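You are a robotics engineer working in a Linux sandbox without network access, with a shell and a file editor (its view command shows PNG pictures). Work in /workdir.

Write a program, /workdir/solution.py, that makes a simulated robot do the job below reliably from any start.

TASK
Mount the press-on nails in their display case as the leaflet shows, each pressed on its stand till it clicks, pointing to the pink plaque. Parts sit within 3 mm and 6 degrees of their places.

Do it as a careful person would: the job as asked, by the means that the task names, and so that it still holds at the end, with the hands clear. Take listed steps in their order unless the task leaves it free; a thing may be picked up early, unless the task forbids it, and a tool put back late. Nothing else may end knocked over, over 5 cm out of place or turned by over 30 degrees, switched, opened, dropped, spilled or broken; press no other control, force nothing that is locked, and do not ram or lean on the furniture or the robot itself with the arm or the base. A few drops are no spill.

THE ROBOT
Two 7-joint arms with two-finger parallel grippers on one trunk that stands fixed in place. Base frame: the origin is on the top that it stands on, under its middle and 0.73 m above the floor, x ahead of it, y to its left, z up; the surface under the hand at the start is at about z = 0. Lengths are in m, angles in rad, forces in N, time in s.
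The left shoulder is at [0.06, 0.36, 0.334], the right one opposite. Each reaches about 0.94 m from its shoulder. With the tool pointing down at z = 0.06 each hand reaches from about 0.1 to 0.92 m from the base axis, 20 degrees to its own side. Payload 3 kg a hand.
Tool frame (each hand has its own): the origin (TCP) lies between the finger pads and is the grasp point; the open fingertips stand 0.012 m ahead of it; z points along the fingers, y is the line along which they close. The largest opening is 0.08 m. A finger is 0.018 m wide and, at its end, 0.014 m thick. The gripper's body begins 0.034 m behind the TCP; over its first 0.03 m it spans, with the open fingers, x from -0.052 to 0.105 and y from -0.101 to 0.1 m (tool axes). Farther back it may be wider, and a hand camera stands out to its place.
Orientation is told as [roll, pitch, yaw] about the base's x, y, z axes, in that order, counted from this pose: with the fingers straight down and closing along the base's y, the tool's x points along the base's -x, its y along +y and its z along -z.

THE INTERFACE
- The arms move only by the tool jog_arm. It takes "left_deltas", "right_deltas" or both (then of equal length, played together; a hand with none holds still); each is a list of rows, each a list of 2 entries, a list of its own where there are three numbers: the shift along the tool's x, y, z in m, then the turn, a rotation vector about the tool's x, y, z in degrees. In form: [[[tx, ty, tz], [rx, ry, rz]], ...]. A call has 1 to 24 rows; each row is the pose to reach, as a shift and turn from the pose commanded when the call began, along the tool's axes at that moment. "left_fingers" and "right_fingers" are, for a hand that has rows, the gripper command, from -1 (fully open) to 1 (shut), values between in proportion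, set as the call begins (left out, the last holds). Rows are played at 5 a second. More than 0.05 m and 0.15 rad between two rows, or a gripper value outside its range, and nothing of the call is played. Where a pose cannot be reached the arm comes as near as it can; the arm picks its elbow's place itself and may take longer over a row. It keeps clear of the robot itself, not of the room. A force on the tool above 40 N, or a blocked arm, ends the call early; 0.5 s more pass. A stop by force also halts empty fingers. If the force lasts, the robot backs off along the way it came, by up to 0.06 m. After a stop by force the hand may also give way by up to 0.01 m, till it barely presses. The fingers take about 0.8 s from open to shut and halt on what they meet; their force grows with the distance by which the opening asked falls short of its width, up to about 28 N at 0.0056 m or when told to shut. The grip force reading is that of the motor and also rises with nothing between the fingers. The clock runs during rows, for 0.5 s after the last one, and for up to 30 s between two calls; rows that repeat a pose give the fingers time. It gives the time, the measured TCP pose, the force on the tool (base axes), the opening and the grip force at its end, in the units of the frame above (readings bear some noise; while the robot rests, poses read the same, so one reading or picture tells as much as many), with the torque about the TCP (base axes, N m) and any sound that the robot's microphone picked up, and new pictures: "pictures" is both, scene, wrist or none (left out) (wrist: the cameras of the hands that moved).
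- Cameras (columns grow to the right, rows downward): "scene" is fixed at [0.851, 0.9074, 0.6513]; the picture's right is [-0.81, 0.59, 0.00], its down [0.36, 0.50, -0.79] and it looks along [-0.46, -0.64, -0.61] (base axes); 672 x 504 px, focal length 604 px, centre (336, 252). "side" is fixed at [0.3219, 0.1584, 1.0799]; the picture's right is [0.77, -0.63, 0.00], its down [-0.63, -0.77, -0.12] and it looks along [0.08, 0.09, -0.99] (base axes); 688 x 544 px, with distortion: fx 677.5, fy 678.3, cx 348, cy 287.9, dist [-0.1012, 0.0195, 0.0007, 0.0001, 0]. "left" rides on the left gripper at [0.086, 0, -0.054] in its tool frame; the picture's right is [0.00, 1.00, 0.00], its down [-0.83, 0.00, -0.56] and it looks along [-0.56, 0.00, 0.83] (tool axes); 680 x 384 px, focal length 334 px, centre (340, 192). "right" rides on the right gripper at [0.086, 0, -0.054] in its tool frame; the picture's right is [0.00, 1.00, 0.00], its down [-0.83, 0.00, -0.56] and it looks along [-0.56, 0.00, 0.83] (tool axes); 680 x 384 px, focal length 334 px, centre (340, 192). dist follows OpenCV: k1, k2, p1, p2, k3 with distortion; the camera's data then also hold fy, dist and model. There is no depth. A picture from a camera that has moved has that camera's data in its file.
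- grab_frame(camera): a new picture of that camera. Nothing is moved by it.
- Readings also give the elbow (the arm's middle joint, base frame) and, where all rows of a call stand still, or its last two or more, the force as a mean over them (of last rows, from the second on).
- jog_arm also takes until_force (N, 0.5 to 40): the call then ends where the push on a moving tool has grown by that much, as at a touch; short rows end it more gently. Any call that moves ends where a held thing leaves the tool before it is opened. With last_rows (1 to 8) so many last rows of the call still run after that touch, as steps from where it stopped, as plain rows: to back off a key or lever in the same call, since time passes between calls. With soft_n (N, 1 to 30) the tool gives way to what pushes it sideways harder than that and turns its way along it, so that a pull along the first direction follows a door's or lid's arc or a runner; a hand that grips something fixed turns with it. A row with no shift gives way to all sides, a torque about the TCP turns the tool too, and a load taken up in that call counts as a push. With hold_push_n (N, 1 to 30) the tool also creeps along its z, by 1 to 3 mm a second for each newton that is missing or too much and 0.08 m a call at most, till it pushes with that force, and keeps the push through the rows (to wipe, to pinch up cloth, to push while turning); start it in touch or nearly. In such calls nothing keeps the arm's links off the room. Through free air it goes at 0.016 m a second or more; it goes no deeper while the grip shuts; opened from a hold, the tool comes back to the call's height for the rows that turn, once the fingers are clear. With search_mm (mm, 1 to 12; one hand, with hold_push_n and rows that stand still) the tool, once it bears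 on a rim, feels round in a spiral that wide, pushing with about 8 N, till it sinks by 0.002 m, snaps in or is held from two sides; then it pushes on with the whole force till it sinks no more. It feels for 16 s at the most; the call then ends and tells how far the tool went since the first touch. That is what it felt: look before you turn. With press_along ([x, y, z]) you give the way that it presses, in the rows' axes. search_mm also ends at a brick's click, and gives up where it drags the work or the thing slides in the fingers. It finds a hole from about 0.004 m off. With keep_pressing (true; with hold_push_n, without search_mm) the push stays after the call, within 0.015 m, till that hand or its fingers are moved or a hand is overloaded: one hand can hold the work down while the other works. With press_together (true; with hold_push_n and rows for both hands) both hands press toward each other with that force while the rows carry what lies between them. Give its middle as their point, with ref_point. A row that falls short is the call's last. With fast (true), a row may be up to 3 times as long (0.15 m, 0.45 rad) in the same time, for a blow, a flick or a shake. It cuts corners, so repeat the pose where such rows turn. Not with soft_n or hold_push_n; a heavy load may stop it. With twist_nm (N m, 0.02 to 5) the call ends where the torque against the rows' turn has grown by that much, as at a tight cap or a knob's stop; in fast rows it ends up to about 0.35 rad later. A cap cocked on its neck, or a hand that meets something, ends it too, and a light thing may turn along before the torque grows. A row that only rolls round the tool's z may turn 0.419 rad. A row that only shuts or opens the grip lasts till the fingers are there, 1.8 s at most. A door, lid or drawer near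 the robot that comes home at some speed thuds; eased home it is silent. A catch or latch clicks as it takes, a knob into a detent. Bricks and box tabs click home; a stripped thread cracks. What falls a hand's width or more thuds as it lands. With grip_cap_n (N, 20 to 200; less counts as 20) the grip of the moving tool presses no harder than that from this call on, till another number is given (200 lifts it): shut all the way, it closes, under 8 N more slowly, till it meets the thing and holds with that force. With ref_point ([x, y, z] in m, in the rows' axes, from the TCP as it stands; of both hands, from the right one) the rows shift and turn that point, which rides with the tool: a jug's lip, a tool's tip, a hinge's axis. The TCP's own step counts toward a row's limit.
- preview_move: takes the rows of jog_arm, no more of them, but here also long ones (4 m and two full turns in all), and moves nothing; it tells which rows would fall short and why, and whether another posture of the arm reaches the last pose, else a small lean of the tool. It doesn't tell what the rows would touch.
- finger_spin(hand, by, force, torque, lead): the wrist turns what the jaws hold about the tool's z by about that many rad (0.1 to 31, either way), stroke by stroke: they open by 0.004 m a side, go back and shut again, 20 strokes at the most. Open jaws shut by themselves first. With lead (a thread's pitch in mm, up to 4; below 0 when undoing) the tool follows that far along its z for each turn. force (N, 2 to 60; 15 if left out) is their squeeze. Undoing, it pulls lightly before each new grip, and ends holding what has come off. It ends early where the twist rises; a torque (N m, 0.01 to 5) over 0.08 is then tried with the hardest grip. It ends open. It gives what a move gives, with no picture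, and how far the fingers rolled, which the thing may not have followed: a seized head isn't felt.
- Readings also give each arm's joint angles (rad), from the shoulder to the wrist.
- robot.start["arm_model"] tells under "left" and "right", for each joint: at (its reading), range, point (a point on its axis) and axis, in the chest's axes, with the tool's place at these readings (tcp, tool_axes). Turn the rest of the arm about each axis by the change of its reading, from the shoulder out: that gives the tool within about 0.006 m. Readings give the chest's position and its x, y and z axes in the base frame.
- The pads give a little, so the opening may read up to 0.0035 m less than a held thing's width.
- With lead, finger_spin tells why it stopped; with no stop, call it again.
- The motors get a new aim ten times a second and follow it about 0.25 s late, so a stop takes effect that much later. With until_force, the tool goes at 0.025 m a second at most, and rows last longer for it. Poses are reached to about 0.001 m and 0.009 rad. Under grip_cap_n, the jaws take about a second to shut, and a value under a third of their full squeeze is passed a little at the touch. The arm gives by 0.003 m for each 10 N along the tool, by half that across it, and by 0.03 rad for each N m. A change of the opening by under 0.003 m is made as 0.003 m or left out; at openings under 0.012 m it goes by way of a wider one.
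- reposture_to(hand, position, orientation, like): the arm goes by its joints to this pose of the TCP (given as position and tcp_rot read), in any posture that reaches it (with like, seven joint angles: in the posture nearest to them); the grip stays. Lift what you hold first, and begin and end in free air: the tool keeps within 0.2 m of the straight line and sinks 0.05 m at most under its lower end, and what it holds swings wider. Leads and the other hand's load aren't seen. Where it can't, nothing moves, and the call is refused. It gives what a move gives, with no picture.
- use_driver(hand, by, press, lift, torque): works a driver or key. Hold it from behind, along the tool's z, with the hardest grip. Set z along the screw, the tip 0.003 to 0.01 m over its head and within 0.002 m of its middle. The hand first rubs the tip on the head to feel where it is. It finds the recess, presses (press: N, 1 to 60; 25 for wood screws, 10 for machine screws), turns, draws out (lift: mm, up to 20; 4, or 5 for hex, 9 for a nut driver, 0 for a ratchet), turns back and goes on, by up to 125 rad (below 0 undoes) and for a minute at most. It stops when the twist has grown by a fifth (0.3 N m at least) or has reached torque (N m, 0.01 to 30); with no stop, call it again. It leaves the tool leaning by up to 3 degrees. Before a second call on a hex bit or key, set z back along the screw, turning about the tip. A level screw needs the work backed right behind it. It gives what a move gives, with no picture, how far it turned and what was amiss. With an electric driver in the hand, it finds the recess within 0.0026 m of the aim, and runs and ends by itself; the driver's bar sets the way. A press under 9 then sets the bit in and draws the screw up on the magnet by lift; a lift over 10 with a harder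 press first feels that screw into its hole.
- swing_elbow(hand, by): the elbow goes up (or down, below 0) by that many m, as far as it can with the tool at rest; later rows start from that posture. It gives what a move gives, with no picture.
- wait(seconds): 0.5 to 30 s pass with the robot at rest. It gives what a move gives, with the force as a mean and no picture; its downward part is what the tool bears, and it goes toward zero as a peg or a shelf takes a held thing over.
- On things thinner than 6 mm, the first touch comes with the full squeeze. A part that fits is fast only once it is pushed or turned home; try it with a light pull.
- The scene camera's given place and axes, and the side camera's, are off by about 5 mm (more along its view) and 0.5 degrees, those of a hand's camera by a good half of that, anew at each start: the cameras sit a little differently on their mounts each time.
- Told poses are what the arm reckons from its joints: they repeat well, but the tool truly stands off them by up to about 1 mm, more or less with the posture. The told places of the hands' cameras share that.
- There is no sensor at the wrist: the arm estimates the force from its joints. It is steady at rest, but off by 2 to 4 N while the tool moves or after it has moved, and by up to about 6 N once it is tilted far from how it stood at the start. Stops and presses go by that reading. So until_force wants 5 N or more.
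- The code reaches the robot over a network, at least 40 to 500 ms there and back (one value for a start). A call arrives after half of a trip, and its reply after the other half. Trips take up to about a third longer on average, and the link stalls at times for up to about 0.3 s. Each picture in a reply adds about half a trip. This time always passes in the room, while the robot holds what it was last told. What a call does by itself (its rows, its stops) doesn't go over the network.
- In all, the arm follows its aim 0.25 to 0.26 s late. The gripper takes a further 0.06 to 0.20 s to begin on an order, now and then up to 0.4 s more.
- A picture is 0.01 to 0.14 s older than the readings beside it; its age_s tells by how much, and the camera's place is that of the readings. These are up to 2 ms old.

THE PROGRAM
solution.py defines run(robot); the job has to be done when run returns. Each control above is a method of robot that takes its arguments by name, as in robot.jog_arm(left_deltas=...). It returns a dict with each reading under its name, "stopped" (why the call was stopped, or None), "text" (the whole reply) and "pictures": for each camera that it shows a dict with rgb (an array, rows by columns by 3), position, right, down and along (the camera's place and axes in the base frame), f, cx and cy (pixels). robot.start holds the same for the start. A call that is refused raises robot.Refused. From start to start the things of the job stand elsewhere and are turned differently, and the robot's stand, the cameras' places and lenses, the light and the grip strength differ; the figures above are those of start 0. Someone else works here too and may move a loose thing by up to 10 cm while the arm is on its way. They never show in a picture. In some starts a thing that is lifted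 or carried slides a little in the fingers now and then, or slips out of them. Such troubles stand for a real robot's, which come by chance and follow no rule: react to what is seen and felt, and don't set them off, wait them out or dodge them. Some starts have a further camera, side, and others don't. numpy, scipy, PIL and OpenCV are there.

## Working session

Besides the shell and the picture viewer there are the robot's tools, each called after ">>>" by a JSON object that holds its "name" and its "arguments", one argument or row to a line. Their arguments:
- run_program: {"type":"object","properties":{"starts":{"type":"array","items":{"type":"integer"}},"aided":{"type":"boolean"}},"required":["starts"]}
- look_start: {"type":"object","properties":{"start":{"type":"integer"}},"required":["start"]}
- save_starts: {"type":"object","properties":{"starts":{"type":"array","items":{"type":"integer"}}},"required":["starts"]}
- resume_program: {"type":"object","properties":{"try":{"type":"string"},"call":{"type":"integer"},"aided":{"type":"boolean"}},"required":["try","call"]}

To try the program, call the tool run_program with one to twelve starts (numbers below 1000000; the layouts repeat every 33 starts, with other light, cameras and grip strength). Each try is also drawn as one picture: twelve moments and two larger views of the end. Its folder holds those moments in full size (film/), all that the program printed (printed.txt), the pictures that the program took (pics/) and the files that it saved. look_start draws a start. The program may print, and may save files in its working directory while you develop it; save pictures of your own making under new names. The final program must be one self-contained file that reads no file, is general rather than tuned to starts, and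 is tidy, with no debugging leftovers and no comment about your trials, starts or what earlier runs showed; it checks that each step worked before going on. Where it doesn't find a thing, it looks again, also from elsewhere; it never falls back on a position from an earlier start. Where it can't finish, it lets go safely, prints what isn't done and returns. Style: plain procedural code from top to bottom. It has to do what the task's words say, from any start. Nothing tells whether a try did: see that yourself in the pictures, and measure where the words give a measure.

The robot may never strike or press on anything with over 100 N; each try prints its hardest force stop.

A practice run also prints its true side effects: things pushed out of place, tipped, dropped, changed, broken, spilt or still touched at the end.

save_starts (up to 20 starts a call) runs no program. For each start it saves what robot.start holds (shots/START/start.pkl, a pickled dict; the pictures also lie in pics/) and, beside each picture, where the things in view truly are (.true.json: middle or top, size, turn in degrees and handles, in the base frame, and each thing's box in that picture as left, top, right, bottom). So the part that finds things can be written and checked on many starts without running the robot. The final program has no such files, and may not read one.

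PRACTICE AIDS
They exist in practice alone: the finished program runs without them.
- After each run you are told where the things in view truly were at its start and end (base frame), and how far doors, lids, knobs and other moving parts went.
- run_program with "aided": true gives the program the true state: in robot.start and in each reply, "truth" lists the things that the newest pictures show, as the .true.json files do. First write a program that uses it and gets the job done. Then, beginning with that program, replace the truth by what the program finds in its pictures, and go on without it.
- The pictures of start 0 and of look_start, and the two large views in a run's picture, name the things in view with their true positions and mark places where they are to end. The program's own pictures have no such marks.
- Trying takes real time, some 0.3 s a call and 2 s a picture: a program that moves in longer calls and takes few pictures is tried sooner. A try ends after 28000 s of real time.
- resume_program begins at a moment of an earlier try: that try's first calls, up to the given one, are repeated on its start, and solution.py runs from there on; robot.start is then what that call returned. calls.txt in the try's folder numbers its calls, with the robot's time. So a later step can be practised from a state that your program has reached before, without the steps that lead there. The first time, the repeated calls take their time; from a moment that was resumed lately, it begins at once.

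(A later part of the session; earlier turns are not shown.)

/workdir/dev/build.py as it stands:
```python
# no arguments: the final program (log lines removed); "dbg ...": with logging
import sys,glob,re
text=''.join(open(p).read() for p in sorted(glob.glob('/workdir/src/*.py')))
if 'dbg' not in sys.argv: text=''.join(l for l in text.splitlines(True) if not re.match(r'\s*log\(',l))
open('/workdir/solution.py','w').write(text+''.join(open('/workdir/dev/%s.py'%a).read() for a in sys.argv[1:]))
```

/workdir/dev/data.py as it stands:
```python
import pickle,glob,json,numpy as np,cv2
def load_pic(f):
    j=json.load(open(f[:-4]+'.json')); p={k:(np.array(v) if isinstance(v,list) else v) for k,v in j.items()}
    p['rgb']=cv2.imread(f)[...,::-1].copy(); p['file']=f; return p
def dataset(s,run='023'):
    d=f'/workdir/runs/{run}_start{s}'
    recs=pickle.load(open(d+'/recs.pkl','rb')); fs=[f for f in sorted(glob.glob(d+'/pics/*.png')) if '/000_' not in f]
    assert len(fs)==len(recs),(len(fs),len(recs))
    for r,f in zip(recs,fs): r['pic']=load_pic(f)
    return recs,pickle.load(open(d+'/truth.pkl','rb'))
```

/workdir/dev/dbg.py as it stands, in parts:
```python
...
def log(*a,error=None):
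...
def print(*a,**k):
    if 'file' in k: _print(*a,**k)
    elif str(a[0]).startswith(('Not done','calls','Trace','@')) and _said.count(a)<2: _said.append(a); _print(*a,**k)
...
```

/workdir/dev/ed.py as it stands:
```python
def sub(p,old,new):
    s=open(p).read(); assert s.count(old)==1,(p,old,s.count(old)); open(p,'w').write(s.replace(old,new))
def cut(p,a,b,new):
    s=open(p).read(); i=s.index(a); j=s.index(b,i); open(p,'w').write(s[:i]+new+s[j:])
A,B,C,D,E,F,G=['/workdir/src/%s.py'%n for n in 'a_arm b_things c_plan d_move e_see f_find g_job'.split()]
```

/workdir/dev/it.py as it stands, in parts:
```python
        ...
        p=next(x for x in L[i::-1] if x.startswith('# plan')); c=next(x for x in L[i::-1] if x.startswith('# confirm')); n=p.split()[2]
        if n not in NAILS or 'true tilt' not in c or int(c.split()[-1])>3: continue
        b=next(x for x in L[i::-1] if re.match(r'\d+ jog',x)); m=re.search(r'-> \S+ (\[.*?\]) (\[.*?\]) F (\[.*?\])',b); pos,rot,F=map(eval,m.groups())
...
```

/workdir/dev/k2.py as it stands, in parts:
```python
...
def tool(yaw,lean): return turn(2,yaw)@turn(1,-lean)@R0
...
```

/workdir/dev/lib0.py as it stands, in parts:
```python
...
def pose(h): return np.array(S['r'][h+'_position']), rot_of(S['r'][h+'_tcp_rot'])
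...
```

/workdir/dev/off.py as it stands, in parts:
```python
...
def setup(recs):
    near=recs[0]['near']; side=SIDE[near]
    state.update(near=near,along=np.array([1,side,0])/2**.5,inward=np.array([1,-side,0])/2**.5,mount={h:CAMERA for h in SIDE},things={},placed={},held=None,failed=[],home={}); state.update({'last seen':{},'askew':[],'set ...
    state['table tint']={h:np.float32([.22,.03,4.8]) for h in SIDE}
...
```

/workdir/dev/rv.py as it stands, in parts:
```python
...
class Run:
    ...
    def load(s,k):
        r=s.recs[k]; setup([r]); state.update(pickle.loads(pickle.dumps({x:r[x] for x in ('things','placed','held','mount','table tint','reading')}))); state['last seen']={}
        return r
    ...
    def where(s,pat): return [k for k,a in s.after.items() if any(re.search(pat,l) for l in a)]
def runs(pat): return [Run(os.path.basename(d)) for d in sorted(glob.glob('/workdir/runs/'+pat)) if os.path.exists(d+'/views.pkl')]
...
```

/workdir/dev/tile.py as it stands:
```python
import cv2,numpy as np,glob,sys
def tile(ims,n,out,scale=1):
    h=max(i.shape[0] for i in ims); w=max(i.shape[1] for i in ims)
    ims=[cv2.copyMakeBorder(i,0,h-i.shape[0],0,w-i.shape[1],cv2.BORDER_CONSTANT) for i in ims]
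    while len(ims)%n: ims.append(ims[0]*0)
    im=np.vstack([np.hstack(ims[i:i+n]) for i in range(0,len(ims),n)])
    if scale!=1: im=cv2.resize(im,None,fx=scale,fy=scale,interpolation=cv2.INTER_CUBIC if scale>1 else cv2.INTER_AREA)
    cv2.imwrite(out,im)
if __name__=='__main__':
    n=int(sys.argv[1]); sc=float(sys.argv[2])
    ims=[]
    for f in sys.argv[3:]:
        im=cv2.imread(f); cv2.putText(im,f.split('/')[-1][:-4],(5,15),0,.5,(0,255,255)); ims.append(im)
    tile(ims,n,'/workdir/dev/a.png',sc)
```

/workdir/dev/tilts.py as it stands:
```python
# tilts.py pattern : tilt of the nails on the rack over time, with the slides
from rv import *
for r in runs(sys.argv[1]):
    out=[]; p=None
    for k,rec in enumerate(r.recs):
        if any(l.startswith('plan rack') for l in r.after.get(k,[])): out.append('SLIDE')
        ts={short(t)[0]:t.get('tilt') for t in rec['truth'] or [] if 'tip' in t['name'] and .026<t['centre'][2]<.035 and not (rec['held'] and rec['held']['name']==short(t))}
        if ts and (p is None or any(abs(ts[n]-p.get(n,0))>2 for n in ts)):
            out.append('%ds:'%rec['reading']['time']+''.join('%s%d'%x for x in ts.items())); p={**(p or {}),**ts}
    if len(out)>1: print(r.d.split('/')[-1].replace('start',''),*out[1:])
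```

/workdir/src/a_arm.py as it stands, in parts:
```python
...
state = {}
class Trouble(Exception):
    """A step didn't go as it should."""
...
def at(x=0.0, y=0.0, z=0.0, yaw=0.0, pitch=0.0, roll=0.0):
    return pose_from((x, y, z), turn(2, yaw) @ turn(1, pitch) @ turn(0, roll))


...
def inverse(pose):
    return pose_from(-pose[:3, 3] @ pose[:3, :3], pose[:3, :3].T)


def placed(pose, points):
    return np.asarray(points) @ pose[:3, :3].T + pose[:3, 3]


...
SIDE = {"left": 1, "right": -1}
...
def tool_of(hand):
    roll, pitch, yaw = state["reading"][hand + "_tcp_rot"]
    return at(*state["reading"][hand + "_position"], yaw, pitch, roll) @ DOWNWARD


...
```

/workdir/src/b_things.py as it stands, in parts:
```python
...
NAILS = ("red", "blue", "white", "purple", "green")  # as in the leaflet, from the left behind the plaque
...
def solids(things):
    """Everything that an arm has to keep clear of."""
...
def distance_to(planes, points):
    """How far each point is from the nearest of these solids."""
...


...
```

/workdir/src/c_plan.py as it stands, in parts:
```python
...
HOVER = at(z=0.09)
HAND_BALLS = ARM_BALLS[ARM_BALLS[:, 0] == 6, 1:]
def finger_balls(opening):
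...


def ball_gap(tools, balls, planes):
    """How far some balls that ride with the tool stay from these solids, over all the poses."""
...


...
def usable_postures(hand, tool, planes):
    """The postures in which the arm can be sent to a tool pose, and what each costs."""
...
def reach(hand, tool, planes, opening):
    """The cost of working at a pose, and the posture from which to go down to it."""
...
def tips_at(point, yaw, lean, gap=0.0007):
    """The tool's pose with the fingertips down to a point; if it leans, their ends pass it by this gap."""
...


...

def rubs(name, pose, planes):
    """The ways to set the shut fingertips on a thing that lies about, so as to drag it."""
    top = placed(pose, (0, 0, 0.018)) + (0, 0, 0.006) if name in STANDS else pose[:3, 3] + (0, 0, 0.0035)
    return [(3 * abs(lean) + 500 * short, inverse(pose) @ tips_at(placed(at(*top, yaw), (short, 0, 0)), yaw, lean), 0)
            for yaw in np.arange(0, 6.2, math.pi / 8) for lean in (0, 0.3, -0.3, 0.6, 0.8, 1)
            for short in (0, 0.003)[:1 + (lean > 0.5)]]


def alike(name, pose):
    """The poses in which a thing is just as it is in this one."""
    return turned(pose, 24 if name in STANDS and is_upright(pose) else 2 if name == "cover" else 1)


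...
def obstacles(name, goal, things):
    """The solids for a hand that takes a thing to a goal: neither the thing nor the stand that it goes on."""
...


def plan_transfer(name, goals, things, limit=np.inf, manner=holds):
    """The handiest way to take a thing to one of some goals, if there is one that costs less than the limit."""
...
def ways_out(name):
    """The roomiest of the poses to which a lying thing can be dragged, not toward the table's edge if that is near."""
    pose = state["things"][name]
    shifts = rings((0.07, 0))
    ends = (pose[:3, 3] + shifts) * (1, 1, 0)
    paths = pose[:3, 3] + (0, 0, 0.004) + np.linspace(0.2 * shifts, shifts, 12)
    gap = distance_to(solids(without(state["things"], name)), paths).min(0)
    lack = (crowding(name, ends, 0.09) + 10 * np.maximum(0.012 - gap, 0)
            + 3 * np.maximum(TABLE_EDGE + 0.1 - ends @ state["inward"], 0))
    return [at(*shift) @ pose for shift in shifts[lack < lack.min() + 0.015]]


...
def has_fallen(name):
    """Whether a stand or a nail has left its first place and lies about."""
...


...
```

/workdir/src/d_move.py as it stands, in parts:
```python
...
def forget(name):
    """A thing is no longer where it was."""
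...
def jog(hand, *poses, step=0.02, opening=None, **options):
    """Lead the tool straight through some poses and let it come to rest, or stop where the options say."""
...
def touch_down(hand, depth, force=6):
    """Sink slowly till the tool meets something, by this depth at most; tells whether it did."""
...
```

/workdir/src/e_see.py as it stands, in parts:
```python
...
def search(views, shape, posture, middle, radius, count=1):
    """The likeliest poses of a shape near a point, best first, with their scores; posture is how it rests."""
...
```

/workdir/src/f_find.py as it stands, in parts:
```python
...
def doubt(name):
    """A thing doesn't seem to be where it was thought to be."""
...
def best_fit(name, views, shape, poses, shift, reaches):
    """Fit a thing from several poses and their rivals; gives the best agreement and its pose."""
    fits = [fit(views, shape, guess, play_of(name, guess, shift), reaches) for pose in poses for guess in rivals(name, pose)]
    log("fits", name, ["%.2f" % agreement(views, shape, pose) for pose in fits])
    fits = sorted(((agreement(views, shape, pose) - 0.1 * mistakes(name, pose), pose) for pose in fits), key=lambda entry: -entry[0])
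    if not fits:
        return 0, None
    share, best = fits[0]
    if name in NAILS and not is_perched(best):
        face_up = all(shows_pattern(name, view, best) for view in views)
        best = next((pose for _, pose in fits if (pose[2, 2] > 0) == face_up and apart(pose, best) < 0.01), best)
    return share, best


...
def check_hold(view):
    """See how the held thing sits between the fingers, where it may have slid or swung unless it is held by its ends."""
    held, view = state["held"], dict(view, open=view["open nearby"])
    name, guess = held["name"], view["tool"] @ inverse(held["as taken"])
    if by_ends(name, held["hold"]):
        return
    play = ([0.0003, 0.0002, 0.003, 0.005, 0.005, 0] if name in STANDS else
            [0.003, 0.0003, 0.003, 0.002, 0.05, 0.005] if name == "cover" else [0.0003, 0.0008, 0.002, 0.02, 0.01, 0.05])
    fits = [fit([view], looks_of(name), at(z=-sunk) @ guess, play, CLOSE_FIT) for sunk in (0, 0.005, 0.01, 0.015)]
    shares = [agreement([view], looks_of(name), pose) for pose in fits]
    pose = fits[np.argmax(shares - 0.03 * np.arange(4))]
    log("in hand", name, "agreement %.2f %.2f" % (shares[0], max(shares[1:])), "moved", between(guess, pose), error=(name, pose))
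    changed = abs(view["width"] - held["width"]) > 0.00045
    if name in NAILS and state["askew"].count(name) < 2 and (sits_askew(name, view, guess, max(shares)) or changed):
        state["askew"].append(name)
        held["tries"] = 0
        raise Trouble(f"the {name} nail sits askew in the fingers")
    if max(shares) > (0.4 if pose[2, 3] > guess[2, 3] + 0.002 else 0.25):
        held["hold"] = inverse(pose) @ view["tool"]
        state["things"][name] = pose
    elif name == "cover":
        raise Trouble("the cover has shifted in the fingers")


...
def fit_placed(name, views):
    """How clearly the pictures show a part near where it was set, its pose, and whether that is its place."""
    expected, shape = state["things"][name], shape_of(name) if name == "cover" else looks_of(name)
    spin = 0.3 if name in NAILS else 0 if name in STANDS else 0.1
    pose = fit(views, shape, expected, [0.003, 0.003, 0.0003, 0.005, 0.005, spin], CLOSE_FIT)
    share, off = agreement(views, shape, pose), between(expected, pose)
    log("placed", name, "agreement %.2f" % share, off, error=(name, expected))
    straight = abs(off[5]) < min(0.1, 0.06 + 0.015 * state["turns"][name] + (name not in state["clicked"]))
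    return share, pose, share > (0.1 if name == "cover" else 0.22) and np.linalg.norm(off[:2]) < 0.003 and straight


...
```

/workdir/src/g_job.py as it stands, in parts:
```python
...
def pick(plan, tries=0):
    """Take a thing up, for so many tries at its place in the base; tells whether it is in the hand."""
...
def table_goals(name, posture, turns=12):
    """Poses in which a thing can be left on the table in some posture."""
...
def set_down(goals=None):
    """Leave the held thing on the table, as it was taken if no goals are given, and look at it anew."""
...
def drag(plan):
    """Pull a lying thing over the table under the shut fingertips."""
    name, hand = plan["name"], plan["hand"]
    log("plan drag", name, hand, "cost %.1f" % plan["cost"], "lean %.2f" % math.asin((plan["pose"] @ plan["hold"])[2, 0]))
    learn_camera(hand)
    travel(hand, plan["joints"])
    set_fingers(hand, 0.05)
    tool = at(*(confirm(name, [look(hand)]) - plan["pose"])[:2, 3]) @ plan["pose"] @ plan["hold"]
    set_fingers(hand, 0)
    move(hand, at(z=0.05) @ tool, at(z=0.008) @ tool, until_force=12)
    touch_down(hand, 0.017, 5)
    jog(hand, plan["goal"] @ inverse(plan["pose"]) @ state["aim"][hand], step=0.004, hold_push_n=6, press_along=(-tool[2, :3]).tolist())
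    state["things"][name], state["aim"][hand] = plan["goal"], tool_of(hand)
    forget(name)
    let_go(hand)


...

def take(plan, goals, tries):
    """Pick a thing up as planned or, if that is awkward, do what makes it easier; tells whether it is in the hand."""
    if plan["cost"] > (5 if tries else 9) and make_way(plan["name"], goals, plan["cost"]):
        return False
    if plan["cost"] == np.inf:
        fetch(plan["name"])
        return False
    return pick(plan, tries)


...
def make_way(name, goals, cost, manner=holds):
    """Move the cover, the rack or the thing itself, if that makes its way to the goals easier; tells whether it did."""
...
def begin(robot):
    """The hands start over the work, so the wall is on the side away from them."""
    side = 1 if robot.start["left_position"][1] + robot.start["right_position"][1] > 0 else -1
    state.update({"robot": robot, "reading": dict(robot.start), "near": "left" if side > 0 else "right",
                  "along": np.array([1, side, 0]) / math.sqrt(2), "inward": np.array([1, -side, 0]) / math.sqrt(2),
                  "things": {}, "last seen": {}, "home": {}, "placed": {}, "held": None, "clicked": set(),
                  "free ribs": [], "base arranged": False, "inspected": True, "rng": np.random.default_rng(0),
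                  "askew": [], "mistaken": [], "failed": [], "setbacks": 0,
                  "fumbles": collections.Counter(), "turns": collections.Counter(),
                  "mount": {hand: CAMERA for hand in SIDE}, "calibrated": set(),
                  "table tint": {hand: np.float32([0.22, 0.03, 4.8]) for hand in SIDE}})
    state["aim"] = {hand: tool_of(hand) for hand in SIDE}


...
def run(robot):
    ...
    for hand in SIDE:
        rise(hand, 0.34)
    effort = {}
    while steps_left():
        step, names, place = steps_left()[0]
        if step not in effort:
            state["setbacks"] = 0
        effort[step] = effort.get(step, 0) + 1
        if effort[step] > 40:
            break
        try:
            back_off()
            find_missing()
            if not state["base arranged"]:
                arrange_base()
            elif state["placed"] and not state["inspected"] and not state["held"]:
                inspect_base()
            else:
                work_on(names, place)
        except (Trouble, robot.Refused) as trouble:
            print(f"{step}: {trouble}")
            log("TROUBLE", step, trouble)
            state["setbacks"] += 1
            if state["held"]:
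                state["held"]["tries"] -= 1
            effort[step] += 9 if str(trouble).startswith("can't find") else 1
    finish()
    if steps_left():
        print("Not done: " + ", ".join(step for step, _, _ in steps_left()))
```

```bash
cd /workdir && grep -h -E "^# (DRAG|TROUBLE)" runs/046_*/log.txt | cut -c3-110 | sed 's/DRAG //' | head -100
```

```text
TROUBLE the right hand fell short: out of reach
purple lean 0.3 way -120 gap 34 z 3 tilt 180->180 moved 70 aside -1
purple lean 0.3 way 135 gap 54 z 3 tilt 180->180 moved -12 aside 7
TROUBLE the right hand fell short: out of reach
TROUBLE the left hand fell short: stopped in row 7 (left hand): the force on the tool changed by as much as 
stand 0 lean -0.0 way 60 gap 27 z 7 tilt 103->103 moved 64 aside 8
stand 0 lean -0.0 way 127 gap 29 z 7 tilt 103->103 moved -1 aside 1
stand 0 lean 0.6 way 127 gap 28 z 7 tilt 103->103 moved 0 aside 0
white lean -0.3 way -180 gap 56 z 3 tilt 180->180 moved 69 aside -1
TROUBLE the right hand fell short: out of reach
green lean -0.3 way 23 gap 17 z 3 tilt 1->1 moved 8 aside -1
green lean -0.0 way 52 gap 23 z 3 tilt 1->1 moved 63 aside -1
green lean 0.8 way -150 gap 64 z 3 tilt 1->1 moved 3 aside 1
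blue lean -0.0 way 90 gap 46 z 3 tilt 180->180 moved 68 aside 1
blue lean -0.3 way -150 gap 69 z 3 tilt 180->180 moved 5 aside 1
blue no plan 1.0
red no plan None
red no plan 0.0
red no plan 0.8
stand 0 lean -0.0 way 82 gap 13 z 7 tilt 103->103 moved 48 aside 11
stand 0 lean -0.0 way 45 gap 30 z 7 tilt 103->103 moved 7 aside 3
stand 0 lean 1.0 way -172 gap 33 z 7 tilt 103->103 moved 1 aside 0
red lean -0.0 way -135 gap 43 z 3 tilt 180->180 moved 67 aside -1
red lean -0.0 way -90 gap 72 z 3 tilt 180->180 moved 69 aside -1
red no plan 1.0
white lean 0.3 way 90 gap 38 z 3 tilt 180->180 moved 69 aside -1
white no plan -0.3
white no plan 0.6
blue lean 0.3 way -90 gap 2 z 3 tilt 0->1 moved -1 aside 18
blue no plan -0.3
blue no plan 1.0
green lean -0.0 way 112 gap 11 z 3 tilt 1->1 moved 69 aside -2
green lean 0.3 way 75 gap 70 z 3 tilt 1->1 moved 61 aside 8
green no plan 1.0
stand 0 lean 0.3 way 113 gap 43 z 7 tilt 103->103 moved 5 aside -11
stand 0 no plan 0.0
stand 0 no plan 0.8
green lean 0.3 way -105 gap 45 z 3 tilt 1->1 moved 63 aside 5
green lean -0.0 way 60 gap 68 z 3 tilt 1->1 moved 70 aside -2
green lean 0.6 way 15 gap 69 z 3 tilt 1->1 moved 65 aside -3
red no plan None
red no plan 0.0
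red no plan 1.0
blue lean 0.3 way -120 gap 16 z 3 tilt 180->180 moved 65 aside 12
blue lean -0.3 way 45 gap 40 z 3 tilt 180->180 moved 72 aside 1
blue lean 0.6 way 135 gap 42 z 3 tilt 180->180 moved 70 aside 1
green lean -0.0 way -105 gap 53 z 3 tilt 180->180 moved 70 aside 0
green lean 0.3 way 135 gap 72 z 3 tilt 180->180 moved 69 aside 1
green no plan 1.0
blue lean -0.0 way -75 gap 17 z 3 tilt 180->180 moved 68 aside 0
blue lean 0.3 way -120 gap 63 z 3 tilt 180->180 moved 69 aside 1
blue no plan 1.0
purple lean 0.3 way -67 gap 42 z 3 tilt 180->180 moved 68 aside 0
purple no plan 0.0
purple no plan 0.8
red no plan None
red no plan -0.3
red no plan 0.6
stand 0 no plan None
stand 0 no plan -0.3
stand 0 no plan 0.8
red lean -0.0 way 105 gap 24 z 3 tilt 1->1 moved 69 aside 1
red lean -0.3 way 22 gap 68 z 3 tilt 1->1 moved 67 aside 2
red lean 0.8 way -135 gap 101 z 3 tilt 1->1 moved 1 aside -0
blue lean 0.3 way 82 gap 44 z 3 tilt 180->180 moved 69 aside -1
blue lean -0.3 way -53 gap 39 z 3 tilt 180->180 moved 24 aside -2
blue no plan 1.0
purple lean -0.0 way 105 gap 31 z 3 tilt 180->180 moved 70 aside -3
purple lean 0.3 way 105 gap 58 z 3 tilt 180->180 moved 69 aside 1
purple lean 0.8 way -180 gap 62 z 3 tilt 180->180 moved 68 aside -0
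white no plan None
white no plan 0.3
white no plan 0.6
TROUBLE the left hand fell short: stopped in row 5 (left hand): the force on the tool changed by as much as 
```

```bash
cd /workdir/dev && cat > /tmp/t.py <<'E'
import sys; sys.path.insert(0,'/workdir/dev')
from rv import *
from collections import Counter
def why(hand,tool,planes):
    way=[at(z=r)@tool for r in (0,.03,.06)]
    if ball_gap(way,finger_balls(0),planes)<.0005: return 'fing'
    if ball_gap(way,HAND_BALLS,planes)<.003: return 'hand'
    if not len(usable_postures(hand,HOVER@tool,planes)[0]): return 'hover'
    return 'low' if reach(hand,tool,planes,0)[0]==np.inf else 'ok'
for R in runs('046*'):
  for k in R.where('no plan None'):
    n=[l for l in R.after[k] if 'no plan None' in l][0][5:].split(' no')[0]
    r=R.load(min(k+1,len(R.recs)-1)); state.update({x:r[x] for x in ('free ribs','rib way','last seen')}); th=state['things']
    if n not in th: th[n]=r['last seen'][n]
    g=ways_out(n); pl=obstacles(n,g[0],th); near=min((o for o in th if o!=n),key=lambda o:distance_to(solids({'leaflet':th['leaflet'],o:th[o]})[-1:] if o!='leaflet' else solids({o:th[o]})[5:6],th[n][:3,3][None])[0])
    print(R.d[-3:],n,th[n][:3,3],'near',near,placed(inverse(th[near]),th[n][:3,3]).round(3).tolist(),len(g),[dict(Counter(why(h,th[n]@w[1],pl) for w in rubs(n,th[n],pl))) for h in SIDE])
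E
python3 /tmp/t.py; cd ..; for f in runs/046_*/log.txt; do grep -n -B1 "TROUBLE" $f | sed -E 's/.*-> [0-9.]+//; s/ w ([0-9.]+) \[[^]]*\]/ w \1/' | grep -v -E "TROUBLE|^--" | cut -c1-210; done; grep -n "DRAG green lean 0.8\|DRAG green lean -0.3 way 23\|DRAG blue lean -0.3 way -150" runs/046_start406/log.txt | cut -c1-30
```

```text
406 red [0.66 0.14 0.  ] near leaflet [-0.159, -0.105, 0.003] 2 [{'hand': 99, 'fing': 45}, {'hand': 99, 'fing': 45}]
418 red [ 0.29 -0.14  0.  ] near cover [-0.106, -0.042, 0.003] 2 [{'fing': 102, 'hand': 42}, {'fing': 102, 'hand': 42}]
426 red [ 0.59 -0.08  0.  ] near leaflet [-0.013, -0.111, 0.003] 3 [{'hand': 113, 'fing': 23, 'ok': 8}, {'hand': 113, 'fing': 23, 'low': 1, 'ok': 7}]
426 stand 0 [ 0.03 -0.05  0.01] near stand 4 [-0.078, -0.047, 0.011] 3 [{'fing': 140, 'hand': 4}, {'fing': 140, 'hand': 4}]
428 white [0.48 0.12 0.  ] near cover [0.015, 0.036, 0.003] 2 [{'fing': 131, 'hand': 13}, {'fing': 131, 'hand': 13}]
 [0.1902, 0.1641, 0.0346] [0.002, 0.003, -1.573] F [0.2, 0.9, -1.4] w 0.008 []
 [0.407, -0.0124, 0.0316] [0.004, 0.599, -3.136] F [1.3, -2.0, -3.2] w 0.008 []
 [0.3247, 0.1049, 0.0309] [0.0, 0.002, 2.751] F [0.8, -0.1, 0.9] w 0.0 ["stopped in row 7 (left hand): the force on the tool changed by as much as was asked; the commanded pose now lies on the row's line, as fa
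 [0.414, 0.4029, 0.0348] [0.002, 0.298, -2.354] F [-1.1, -0.6, -3.0] w 0.0081 []
 [0.5785, 0.1195, 0.0946] [0.009, 0.601, 1.58] F [-2.7, -1.1, -0.4] w 0.0113 ["stopped in row 5 (left hand): the force on the tool changed by as much as was asked; the commanded pose now lies on the row's line,
227:# DRAG green lean -0.3 way
285:# DRAG green lean 0.8 way 
376:# DRAG blue lean -0.3 way 
```

```bash
cd /workdir && python3 - <<'E'
import glob,re,numpy as np,math
for f in sorted(glob.glob('runs/046_*/log.txt')):
    L=open(f).read().split('\n')
    for i,l in enumerate(L):
        if 'hold_push_n' in l:
            g=lambda s:[np.array(eval(x)) for x in re.search(r'-> [\d.]+ (\[[^]]*\]) (\[[^]]*\]) F (\[[^]]*\])',s).groups()]
            a,b,c=g(L[i-2]),g(L[i-1]),g(l); res=[m for m in L[i:] if m.startswith('# DRAG')][0]
            mv=int(re.search(r'moved (\S+)',res)[1])
            if mv<55 or 'lean 0.8' in res or 'lean 0.6' in res: print(res[7:].replace('tilt ','').split(' aside')[0],'| sank %.1f F%s %s| then %.1f F%s'%(1000*(a[0][2]-b[0][2])-8,(b[2]-a[2]).round(0),'stop' if 'stopped' in L[i-1] else '',1000*(b[0][2]-c[0][2]),(c[2]-a[2]).round(0)))
E
grep -m2 hold_push runs/046_start406/log.txt | sed -E 's/.* w //' | cut -c1-400
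```

```text
purple lean 0.3 way 135 gap 54 z 3 180->180 moved -12 | sank 0.2 F[ 1. -0. -2.] stop| then 5.8 F[0. 3. 3.]
stand 0 lean -0.0 way 127 gap 29 z 7 103->103 moved -1 | sank -8.1 F[ 0.  1. -0.] stop| then 22.0 F[2. 7. 4.]
stand 0 lean 0.6 way 127 gap 28 z 7 103->103 moved 0 | sank -4.2 F[0. 1. 1.] stop| then 16.3 F[4. 7. 7.]
green lean -0.3 way 23 gap 17 z 3 1->1 moved 8 | sank 1.0 F[ 0. -0. -0.] stop| then 0.7 F[-2. -1.  5.]
green lean -0.3 way 23 gap 17 z 3 1->1 moved 8 | sank -0.1 F[-2. -0. -0.] stop| then 6.8 F[5. 2. 5.]
green lean 0.8 way -150 gap 64 z 3 1->1 moved 3 | sank -0.6 F[ 0. -1.  2.] stop| then 6.0 F[ 4. -2.  5.]
blue lean -0.3 way -150 gap 69 z 3 180->180 moved 5 | sank 1.5 F[1. 1. 0.] stop| then 4.7 F[4. 3. 6.]
stand 0 lean -0.0 way 82 gap 13 z 7 103->103 moved 48 | sank -7.9 F[ 2. -1. -7.] stop| then 4.4 F[ 1.  1. -7.]
stand 0 lean -0.0 way 45 gap 30 z 7 103->103 moved 7 | sank -8.2 F[ 0.  1. -2.] stop| then 11.9 F[ 1. -0. -2.]
stand 0 lean 1.0 way -172 gap 33 z 7 103->103 moved 1 | sank -8.0 F[-2.  1. -1.] stop| then 16.8 F[3. 3. 5.]
blue lean 0.3 way -90 gap 2 z 3 0->1 moved -1 | sank 0.5 F[-1.  0. -0.] stop| then 1.1 F[-2. -0.  4.]
stand 0 lean 0.3 way 113 gap 43 z 7 103->103 moved 5 | sank -8.0 F[ 1. -0. -5.] stop| then 20.3 F[ 1.  0. -5.]
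green lean 0.6 way 15 gap 69 z 3 1->1 moved 65 | sank 0.2 F[2. 0. 1.] stop| then 0.4 F[ 2. -2.  5.]
blue lean 0.6 way 135 gap 42 z 3 180->180 moved 70 | sank 0.7 F[1. 2. 1.] stop| then 0.5 F[0. 1. 8.]
red lean 0.8 way -135 gap 101 z 3 1->1 moved 1 | sank 0.6 F[-2.  0.  2.] stop| then 6.1 F[-5. -4.  6.]
blue lean -0.3 way -53 gap 39 z 3 180->180 moved 24 | sank 0.9 F[-2.  1. -1.] stop| then 5.6 F[3. 6. 8.]
purple lean 0.8 way -180 gap 62 z 3 180->180 moved 68 | sank 1.4 F[1. 1. 4.] stop| then 0.8 F[-0. -3.  8.]
0.0 [1.185, 1.082, 0.014, 1.278, -0.258, 0.52, 0.611] []
0.0 [0.977, 1.433, 0.44, 0.672, -0.677, 0.845, -2.543] []
```

```bash
cd /workdir/dev && cat > /tmp/e3.py <<'E'
import sys; sys.path.insert(0,'/workdir/dev')
from ed import *
cut(C,"def rubs(name, pose, planes):","def alike",'''def rubs(name, pose, planes):
    """The ways to set the shut fingertips on a lying nail so as to drag it."""
    return [(3 * abs(lean) + 500 * short, inverse(pose) @ tips_at(placed(at(*pose[:3, 3], yaw), (short, 0, 0.0035)), yaw, lean), 0)
            for yaw in np.arange(0, 6.2, math.pi / 8) for lean in (0, 0.3, -0.3, 0.45, -0.45, 0.6, 0.8, 1)
            for short in (0, 0.003)[:1 + (lean > 0.5)]]


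''')
sub(C,"lack.min() + 0.015]]","lack.min() + 0.025]]")
sub(C,"to which a lying thing can be dragged","to which a lying nail can be dragged")
cut(G,"    touch_down(hand, 0.017, 5)\n","def take(",'''    if touch_down(hand, 0.014, 5) and tool_of(hand)[2, 3] < tool[2, 3] + 0.003:
        end = plan["goal"] @ inverse(plan["pose"]) @ state["aim"][hand]
        jog(hand, end, step=0.004, hold_push_n=6, press_along=(-tool[2, :3]).tolist())
        state["things"][name] = plan["goal"]
    forget(name)
    jog(hand, at(z=0.02) @ state["aim"][hand], step=0.005)


def fetch(name):
    """Get a thing out of a tight spot into the open: one that has fallen by any grip, a nail every other time by dragging."""
    things, state["fumbles"][name] = state["things"], 0
    ways = [(table_goals(name, things[name]), rough_holds if has_fallen(name) else holds)]
    if name in NAILS and has_fallen(name):
        ways.insert(state["fetches"][name] % 2, (ways_out(name), rubs))
        state["fetches"][name] += 1
    for goals, manner in ways:
        plan = plan_transfer(name, goals, things, manner=manner)
        if plan["cost"] > 12 and make_way(name, goals, plan["cost"], manner):
            return
        if plan["cost"] < np.inf:
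            if manner is rubs:
                drag(plan)
            elif pick(plan):
                set_down()
            return
    doubt(name)
    raise Trouble(f"the {name} is out of reach")


''')
sub(G,"Pull a lying thing over","Pull a lying nail over")
sub(G,'''                  "askew": [], "mistaken": [], "failed": [], "setbacks": 0,
                  "fumbles": collections.Counter(), "turns": collections.Counter(),
''','''                  "mistaken": [], "failed": [], "setbacks": 0,
                  **{kind: collections.Counter() for kind in ("fumbles", "fetches", "turns", "askew")},
''')
sub(F,'state["askew"].count(name) < 2','state["askew"][name] < 2')
sub(F,'state["askew"].append(name)','state["askew"][name] += 1')
sub(G,"effort[step] > 40","effort[step] > 70")
sub(G,"+= 9 if str","+= 16 if str")
sub('/workdir/dev/off.py',"'askew':[],","'askew':collections.Counter(),'fetches':collections.Counter(),")
E
python3 /tmp/e3.py; cd ..; for x in "367 white" "383 green" "386 white" "386 blue" "389 red"; do set -- $x; echo -n "$x: "; grep "^# placed $2" runs/045_start$1/log.txt | sed -E 's/.*agreement ([0-9.]+) .* (\S+) deg.* yaw (\S+) .*/\1 est \2 true -(\3);/' | tr '\n' ' '; echo; done; python3 - <<'E'
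import glob,re,numpy as np,collections
D=collections.defaultdict(list)
for f in glob.glob('/workdir/runs/04[45]_*/log.txt'):
    for l in open(f):
        m=re.match(r'# placed (red|blue|white|purple|green) agreement (\S+) .* (\S+) deg.* yaw (\S+) tilt \S+ true tilt (\d+)',l)
        if m and float(m[2])>.22 and int(m[5])<8: D[m[1]].append((float(m[3]),-float(m[4])))
for n,v in D.items():
    v=np.array(v); e=v[:,0]-v[:,1]; print(n,len(v),'err sd %.1f max %.1f slope %.2f'%(e.std(),abs(e).max(),(v[:,0]@v[:,1])/(v[:,1]@v[:,1])))
E
for x in "367 355" "383 336" "389 387" "388 327"; do set -- $x; echo "-- $x"; head -$2 runs/045_start$1/log.txt | tail -75 | grep -E "^# (plan|in hand|confirm base|lowered|after grip)" | sed -E 's/^# //; s/true tilt/T/; s/agreement //; s/ mm [^]]*\]/]/; s/lowered \([^)]*\) //; s/ yaw.*T/ T/; s/confirm base.*err/base err/' | tr '\n' ' ' | cut -c1-560; echo; done
```

```text
367 white: 0.26 est 0.5 true -(-2); 0.44 est 2.6 true -(-4); 0.22 est 3.2 true -(-4); 0.47 est 1.9 true -(-4); 0.21 est 3.1 true -(-4); 0.47 est 2.2 true -(-4); 
383 green: 0.55 est -1.4 true -(-4); 0.44 est -10.3 true -(-4); 0.53 est 2.8 true -(-4); 0.56 est 2.9 true -(-4); 
386 white: 0.22 est -0.8 true -(4); 0.32 est -1.1 true -(4); 0.50 est -3.3 true -(4); 0.37 est -4.0 true -(4); 0.41 est -2.9 true -(4); 
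386 blue: 0.69 est -0.4 true -(0); 0.71 est -2.0 true -(3); 0.76 est -0.9 true -(3); 0.72 est -2.7 true -(3); 
389 red: 0.71 est -3.3 true -(1); 0.88 est -0.7 true -(2); 0.76 est -2.4 true -(1); 0.78 est -1.4 true -(1); 0.79 est -1.4 true -(1); 0.74 est -1.7 true -(1); 0.80 est -1.3 true -(2); 0.78 est -1.8 true -(1); 0.75 est -1.7 true -(1); 0.75 est -2.0 true -(1); 0.78 est -2.1 true -(1); 
red 151 err sd 1.2 max 5.2 slope 0.70
blue 135 err sd 0.9 max 2.9 slope 0.95
white 113 err sd 1.1 max 3.1 slope 0.80
purple 106 err sd 1.1 max 4.3 slope 0.80
green 63 err sd 2.1 max 14.3 slope 0.79
-- 367 355
[-1.7 0.2 1.6] base err -1.0 0.2 6.1 T 0 plan stand 0 left cost 4.9 lean 0.90 after grip [-1.1 0.6 2.0] 0.0108 asked 0  in hand stand 0 0.42 0.09 moved [0.5 0.0 4.2] | err 0.1 1.0 5.5 T 0 base err -1.2 0.5 6.0 T 0 in hand stand 0 0.49 0.21 moved [0.5 0.0 4.1] | err -0.7 0.5 5.5 T 0 base err -1.1 0.3 6.1 T 0 [-8.0 -0.1 6.4] [-8.2 -0.0 8.2] [-3.9 -0.3 2.8] [-3.9 -0.8 2.7] [-8.5 0.5 6.8] [-3.4 0.1 3.2] [-7.8 0.2 7.5] [-3.9 -0.8 2.9] [-8.9 0.9 6.1] [-8.0 0.4 7.2] [-3.8 -0.5 2.5] 

-- 383 336
[-0.2 -0.1 0.2] base err -0.6 0.5 6.3 T 0 plan stand 3 left cost 3.1 lean 0.75 after grip [0.1 -0.0 1.9] 0.0106 asked 0  in hand stand 3 0.49 0.50 moved [0.2 0.1 2.1] | err -0.8 -0.2 3.1 T 0 base err -0.7 0.3 6.3 T 0 in hand stand 3 0.35 0.35 moved [0.2 0.1 2.2] | err -0.4 0.1 3.9 T 0 base err -0.5 0.6 5.9 T 0 [-2.5 0.6 2.2] [-5.7 -0.0 7.7] [-2.2 -0.5 2.4] [-2.5 -0.4 2.2] [-2.6 0.4 2.1] [-6.2 -1.1 8.3] [-6.4 0.6 7.2] [-2.6 -0.3 2.2] [-7.0 0.8 6.7] [-5.9 -0.3 7.4] [-6.7 0.1 6.4] 

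-- 389 387
base err -0.1 0.1 6.2 T 0 plan stand 2 left cost 5.8 lean -0.70 after grip [1.2 -0.5 1.6] 0.011 asked 0  in hand stand 2 0.09 0.35 moved [-0.0 -0.0 -10.9] | err 0.3 0.7 -0.1 T 0 base err 0.6 1.1 6.1 T 0 in hand stand 2 0.09 0.36 moved [-0.0 -0.0 -11.2] | err 0.4 0.5 0.4 T 0 base err 0.3 1.4 6.4 T 0 [4.0 -0.8 4.5] [4.5 0.5 4.0] [3.1 -0.5 5.1] [3.3 -1.0 4.6] [3.9 0.9 4.5] [4.3 -1.3 3.9] [4.3 1.1 3.9] [3.3 -0.4 4.6] [3.1 0.6 4.9] [4.3 0.0 3.2] [2.7 -0.2 5.1] 

-- 388 327
[0.2 -0.1 -0.0] base err 0.3 0.3 6.5 T 0 plan stand 1 left cost 3.0 lean 0.75 after grip [-0.9 -0.5 2.2] 0.0111 asked 0  in hand stand 1 0.23 0.25 moved [0.2 -0.0 3.1] | err -0.6 -0.3 3.7 T 0 base err 0.4 -0.0 6.5 T 0 in hand stand 1 0.25 0.26 moved [0.2 -0.0 3.2] | err -0.4 -0.5 4.2 T 0 base err 0.3 0.1 6.5 T 0 [-3.5 -0.3 3.2] [-2.7 0.5 6.1] [-4.7 -0.0 3.2] [-3.9 -1.0 4.1] [-3.8 0.4 3.8] [-3.5 -0.7 4.2] [-2.5 0.7 6.4] [-5.8 -1.2 3.2] [-4.0 0.7 3.8] [-2.9 0.6 5.8] [-5.0 0.1 2.8] 
```

```bash
cd /workdir && python3 - <<'E'
import glob,re,numpy as np,collections
D=collections.defaultdict(list)
for f in sorted(glob.glob('/workdir/runs/04[0-5]_*/log.txt')):
    lean=0;k=0
    for l in open(f):
        m=re.match(r'# plan .* lean (\S+)',l)
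        if m: lean=float(m[1]); k=0
        m=re.match(r'# in hand (stand \d|\w+) agreement (\S+) (\S+) moved \[(\S+) (\S+) (\S+) .* err (\S+) (\S+) (\S+) .* true tilt (\d+)',l)
        if m:
            k+=1
            if k==2: D['stand' if 'stand' in m[1] else 'cover' if m[1]=='cover' else 'nail'].append((lean,max(float(m[2]),float(m[3])),float(m[6]),float(m[6])-float(m[9]),np.hypot(float(m[7]),float(m[8])),int(m[10])))
for n,v in D.items():
    v=np.array(v); print(n,len(v),'true z median %.1f'%np.median(v[:,3]))
    print('  '+'; '.join('L%.1f a%.2f est%.0f true%.0f xy%.0f T%d'%tuple(r) for r in v if abs(r[2])>2 or abs(r[3]+.5)>2.5))
E
```

```text
stand 183 true z median -0.9
  L0.8 a0.28 est4 true-1 xy1 T1; L-0.5 a0.51 est-2 true-3 xy1 T0; L-0.0 a0.56 est-3 true-5 xy1 T0; L-0.2 a0.39 est-2 true-2 xy1 T1; L-0.0 a0.57 est-6 true-6 xy2 T0; L0.8 a0.16 est-9 true-1 xy1 T0; L-0.2 a0.45 est-3 true-4 xy1 T0; L-0.0 a0.65 est-3 true-4 xy1 T0; L-0.0 a0.63 est-11 true-11 xy1 T0; L-0.5 a0.36 est-2 true-0 xy1 T0; L0.8 a0.19 est5 true-1 xy1 T0; L0.5 a0.33 est-3 true-4 xy1 T1; L0.8 a0.24 est5 true-1 xy1 T0; L0.5 a0.21 est-2 true-1 xy0 T0; L0.8 a0.41 est-1 true-4 xy0 T0; L0.9 a0.49 est4 true-1 xy1 T0; L0.8 a0.30 est3 true-1 xy1 T0; L0.8 a0.35 est2 true-2 xy0 T0; L0.8 a0.25 est3 true-1 xy2 T0; L0.8 a0.26 est3 true-1 xy1 T0; L-0.7 a0.36 est-11 true-12 xy1 T0
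nail 172 true z median 0.1
  L-0.0 a0.09 est0 true2 xy2 T24; L-0.0 a0.50 est-3 true-2 xy1 T2; L0.5 a0.29 est-5 true-2 xy1 T33; L0.5 a0.29 est-2 true1 xy1 T16; L-0.1 a0.22 est-7 true-0 xy1 T1; L0.5 a0.50 est-2 true-1 xy0 T3
cover 29 true z median 0.1
  
```

```bash
cd /workdir && python3 - <<'E'
import sys; sys.path.insert(0,'/workdir/dev')
from ed import *
sub(F,"if max(shares) > (0.4 if pose[2, 3] > guess[2, 3] + 0.002 else 0.25):",'if max(shares) > 0.25 and (name == "cover" or pose[2, 3] < guess[2, 3] + 0.0012):')
sub(F,"0.06 + 0.015 *","0.05 + 0.015 *")
E
for f in runs/045_*/log.txt; do grep -B2 "TROUBLE.*askew" $f | grep -v -E "TROUBLE|^--" | sed -E 's/# in hand //; s/agreement //; s/moved \[[^]]*\]//; s/\| err//; s/ yaw.*true tilt/ T/; s/# askew.//' | paste - - | cut -c1-120; done; echo; cd dev; python3 tilts.py 045 2>&1 | tail -8 | cut -c1-300; python3 pt.py 045 x | cut -c1-220 | head
```

```text
green 0.34 0.13   0.0 0.6 -0.0 T 90	 0.41 tilt 0.23 width change 0.00
blue 0.32 0.50   0.0 0.1 -1.2 T 3	 0.59 tilt 0.24 width change -0.20
red 0.26 0.45   0.5 0.6 -1.3 T 24	 0.82 tilt 0.40 width change -1.10
red 0.36 0.13   -0.2 0.3 0.9 T 17	 0.47 tilt 0.26 width change 0.00
green 0.29 0.00   -0.6 0.4 -0.1 T 1	 0.40 tilt 0.26 width change -0.30
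white 0.44 0.11   -0.2 0.2 -0.9 T 21	 0.71 tilt 0.26 width change -0.40
blue 0.41 0.00   -1.2 -0.2 0.1 T 1	 0.62 tilt 0.28 width change 0.00
white 0.27 0.26   0.2 -0.2 0.2 T 1	 0.39 tilt 0.30 width change 0.00

366 b@440 T1 z0.8 (0.0,-1.2,-1.4 T0); w@515 T2 z1.9 (0.2,-1.0,-0.8 T0)
386 r@355 T1 z0.9 (-0.1,0.3,1.0 T0)
```

```bash
cd /workdir && python3 dev/build.py dbg exp_drop
```

```text
(no output)
```

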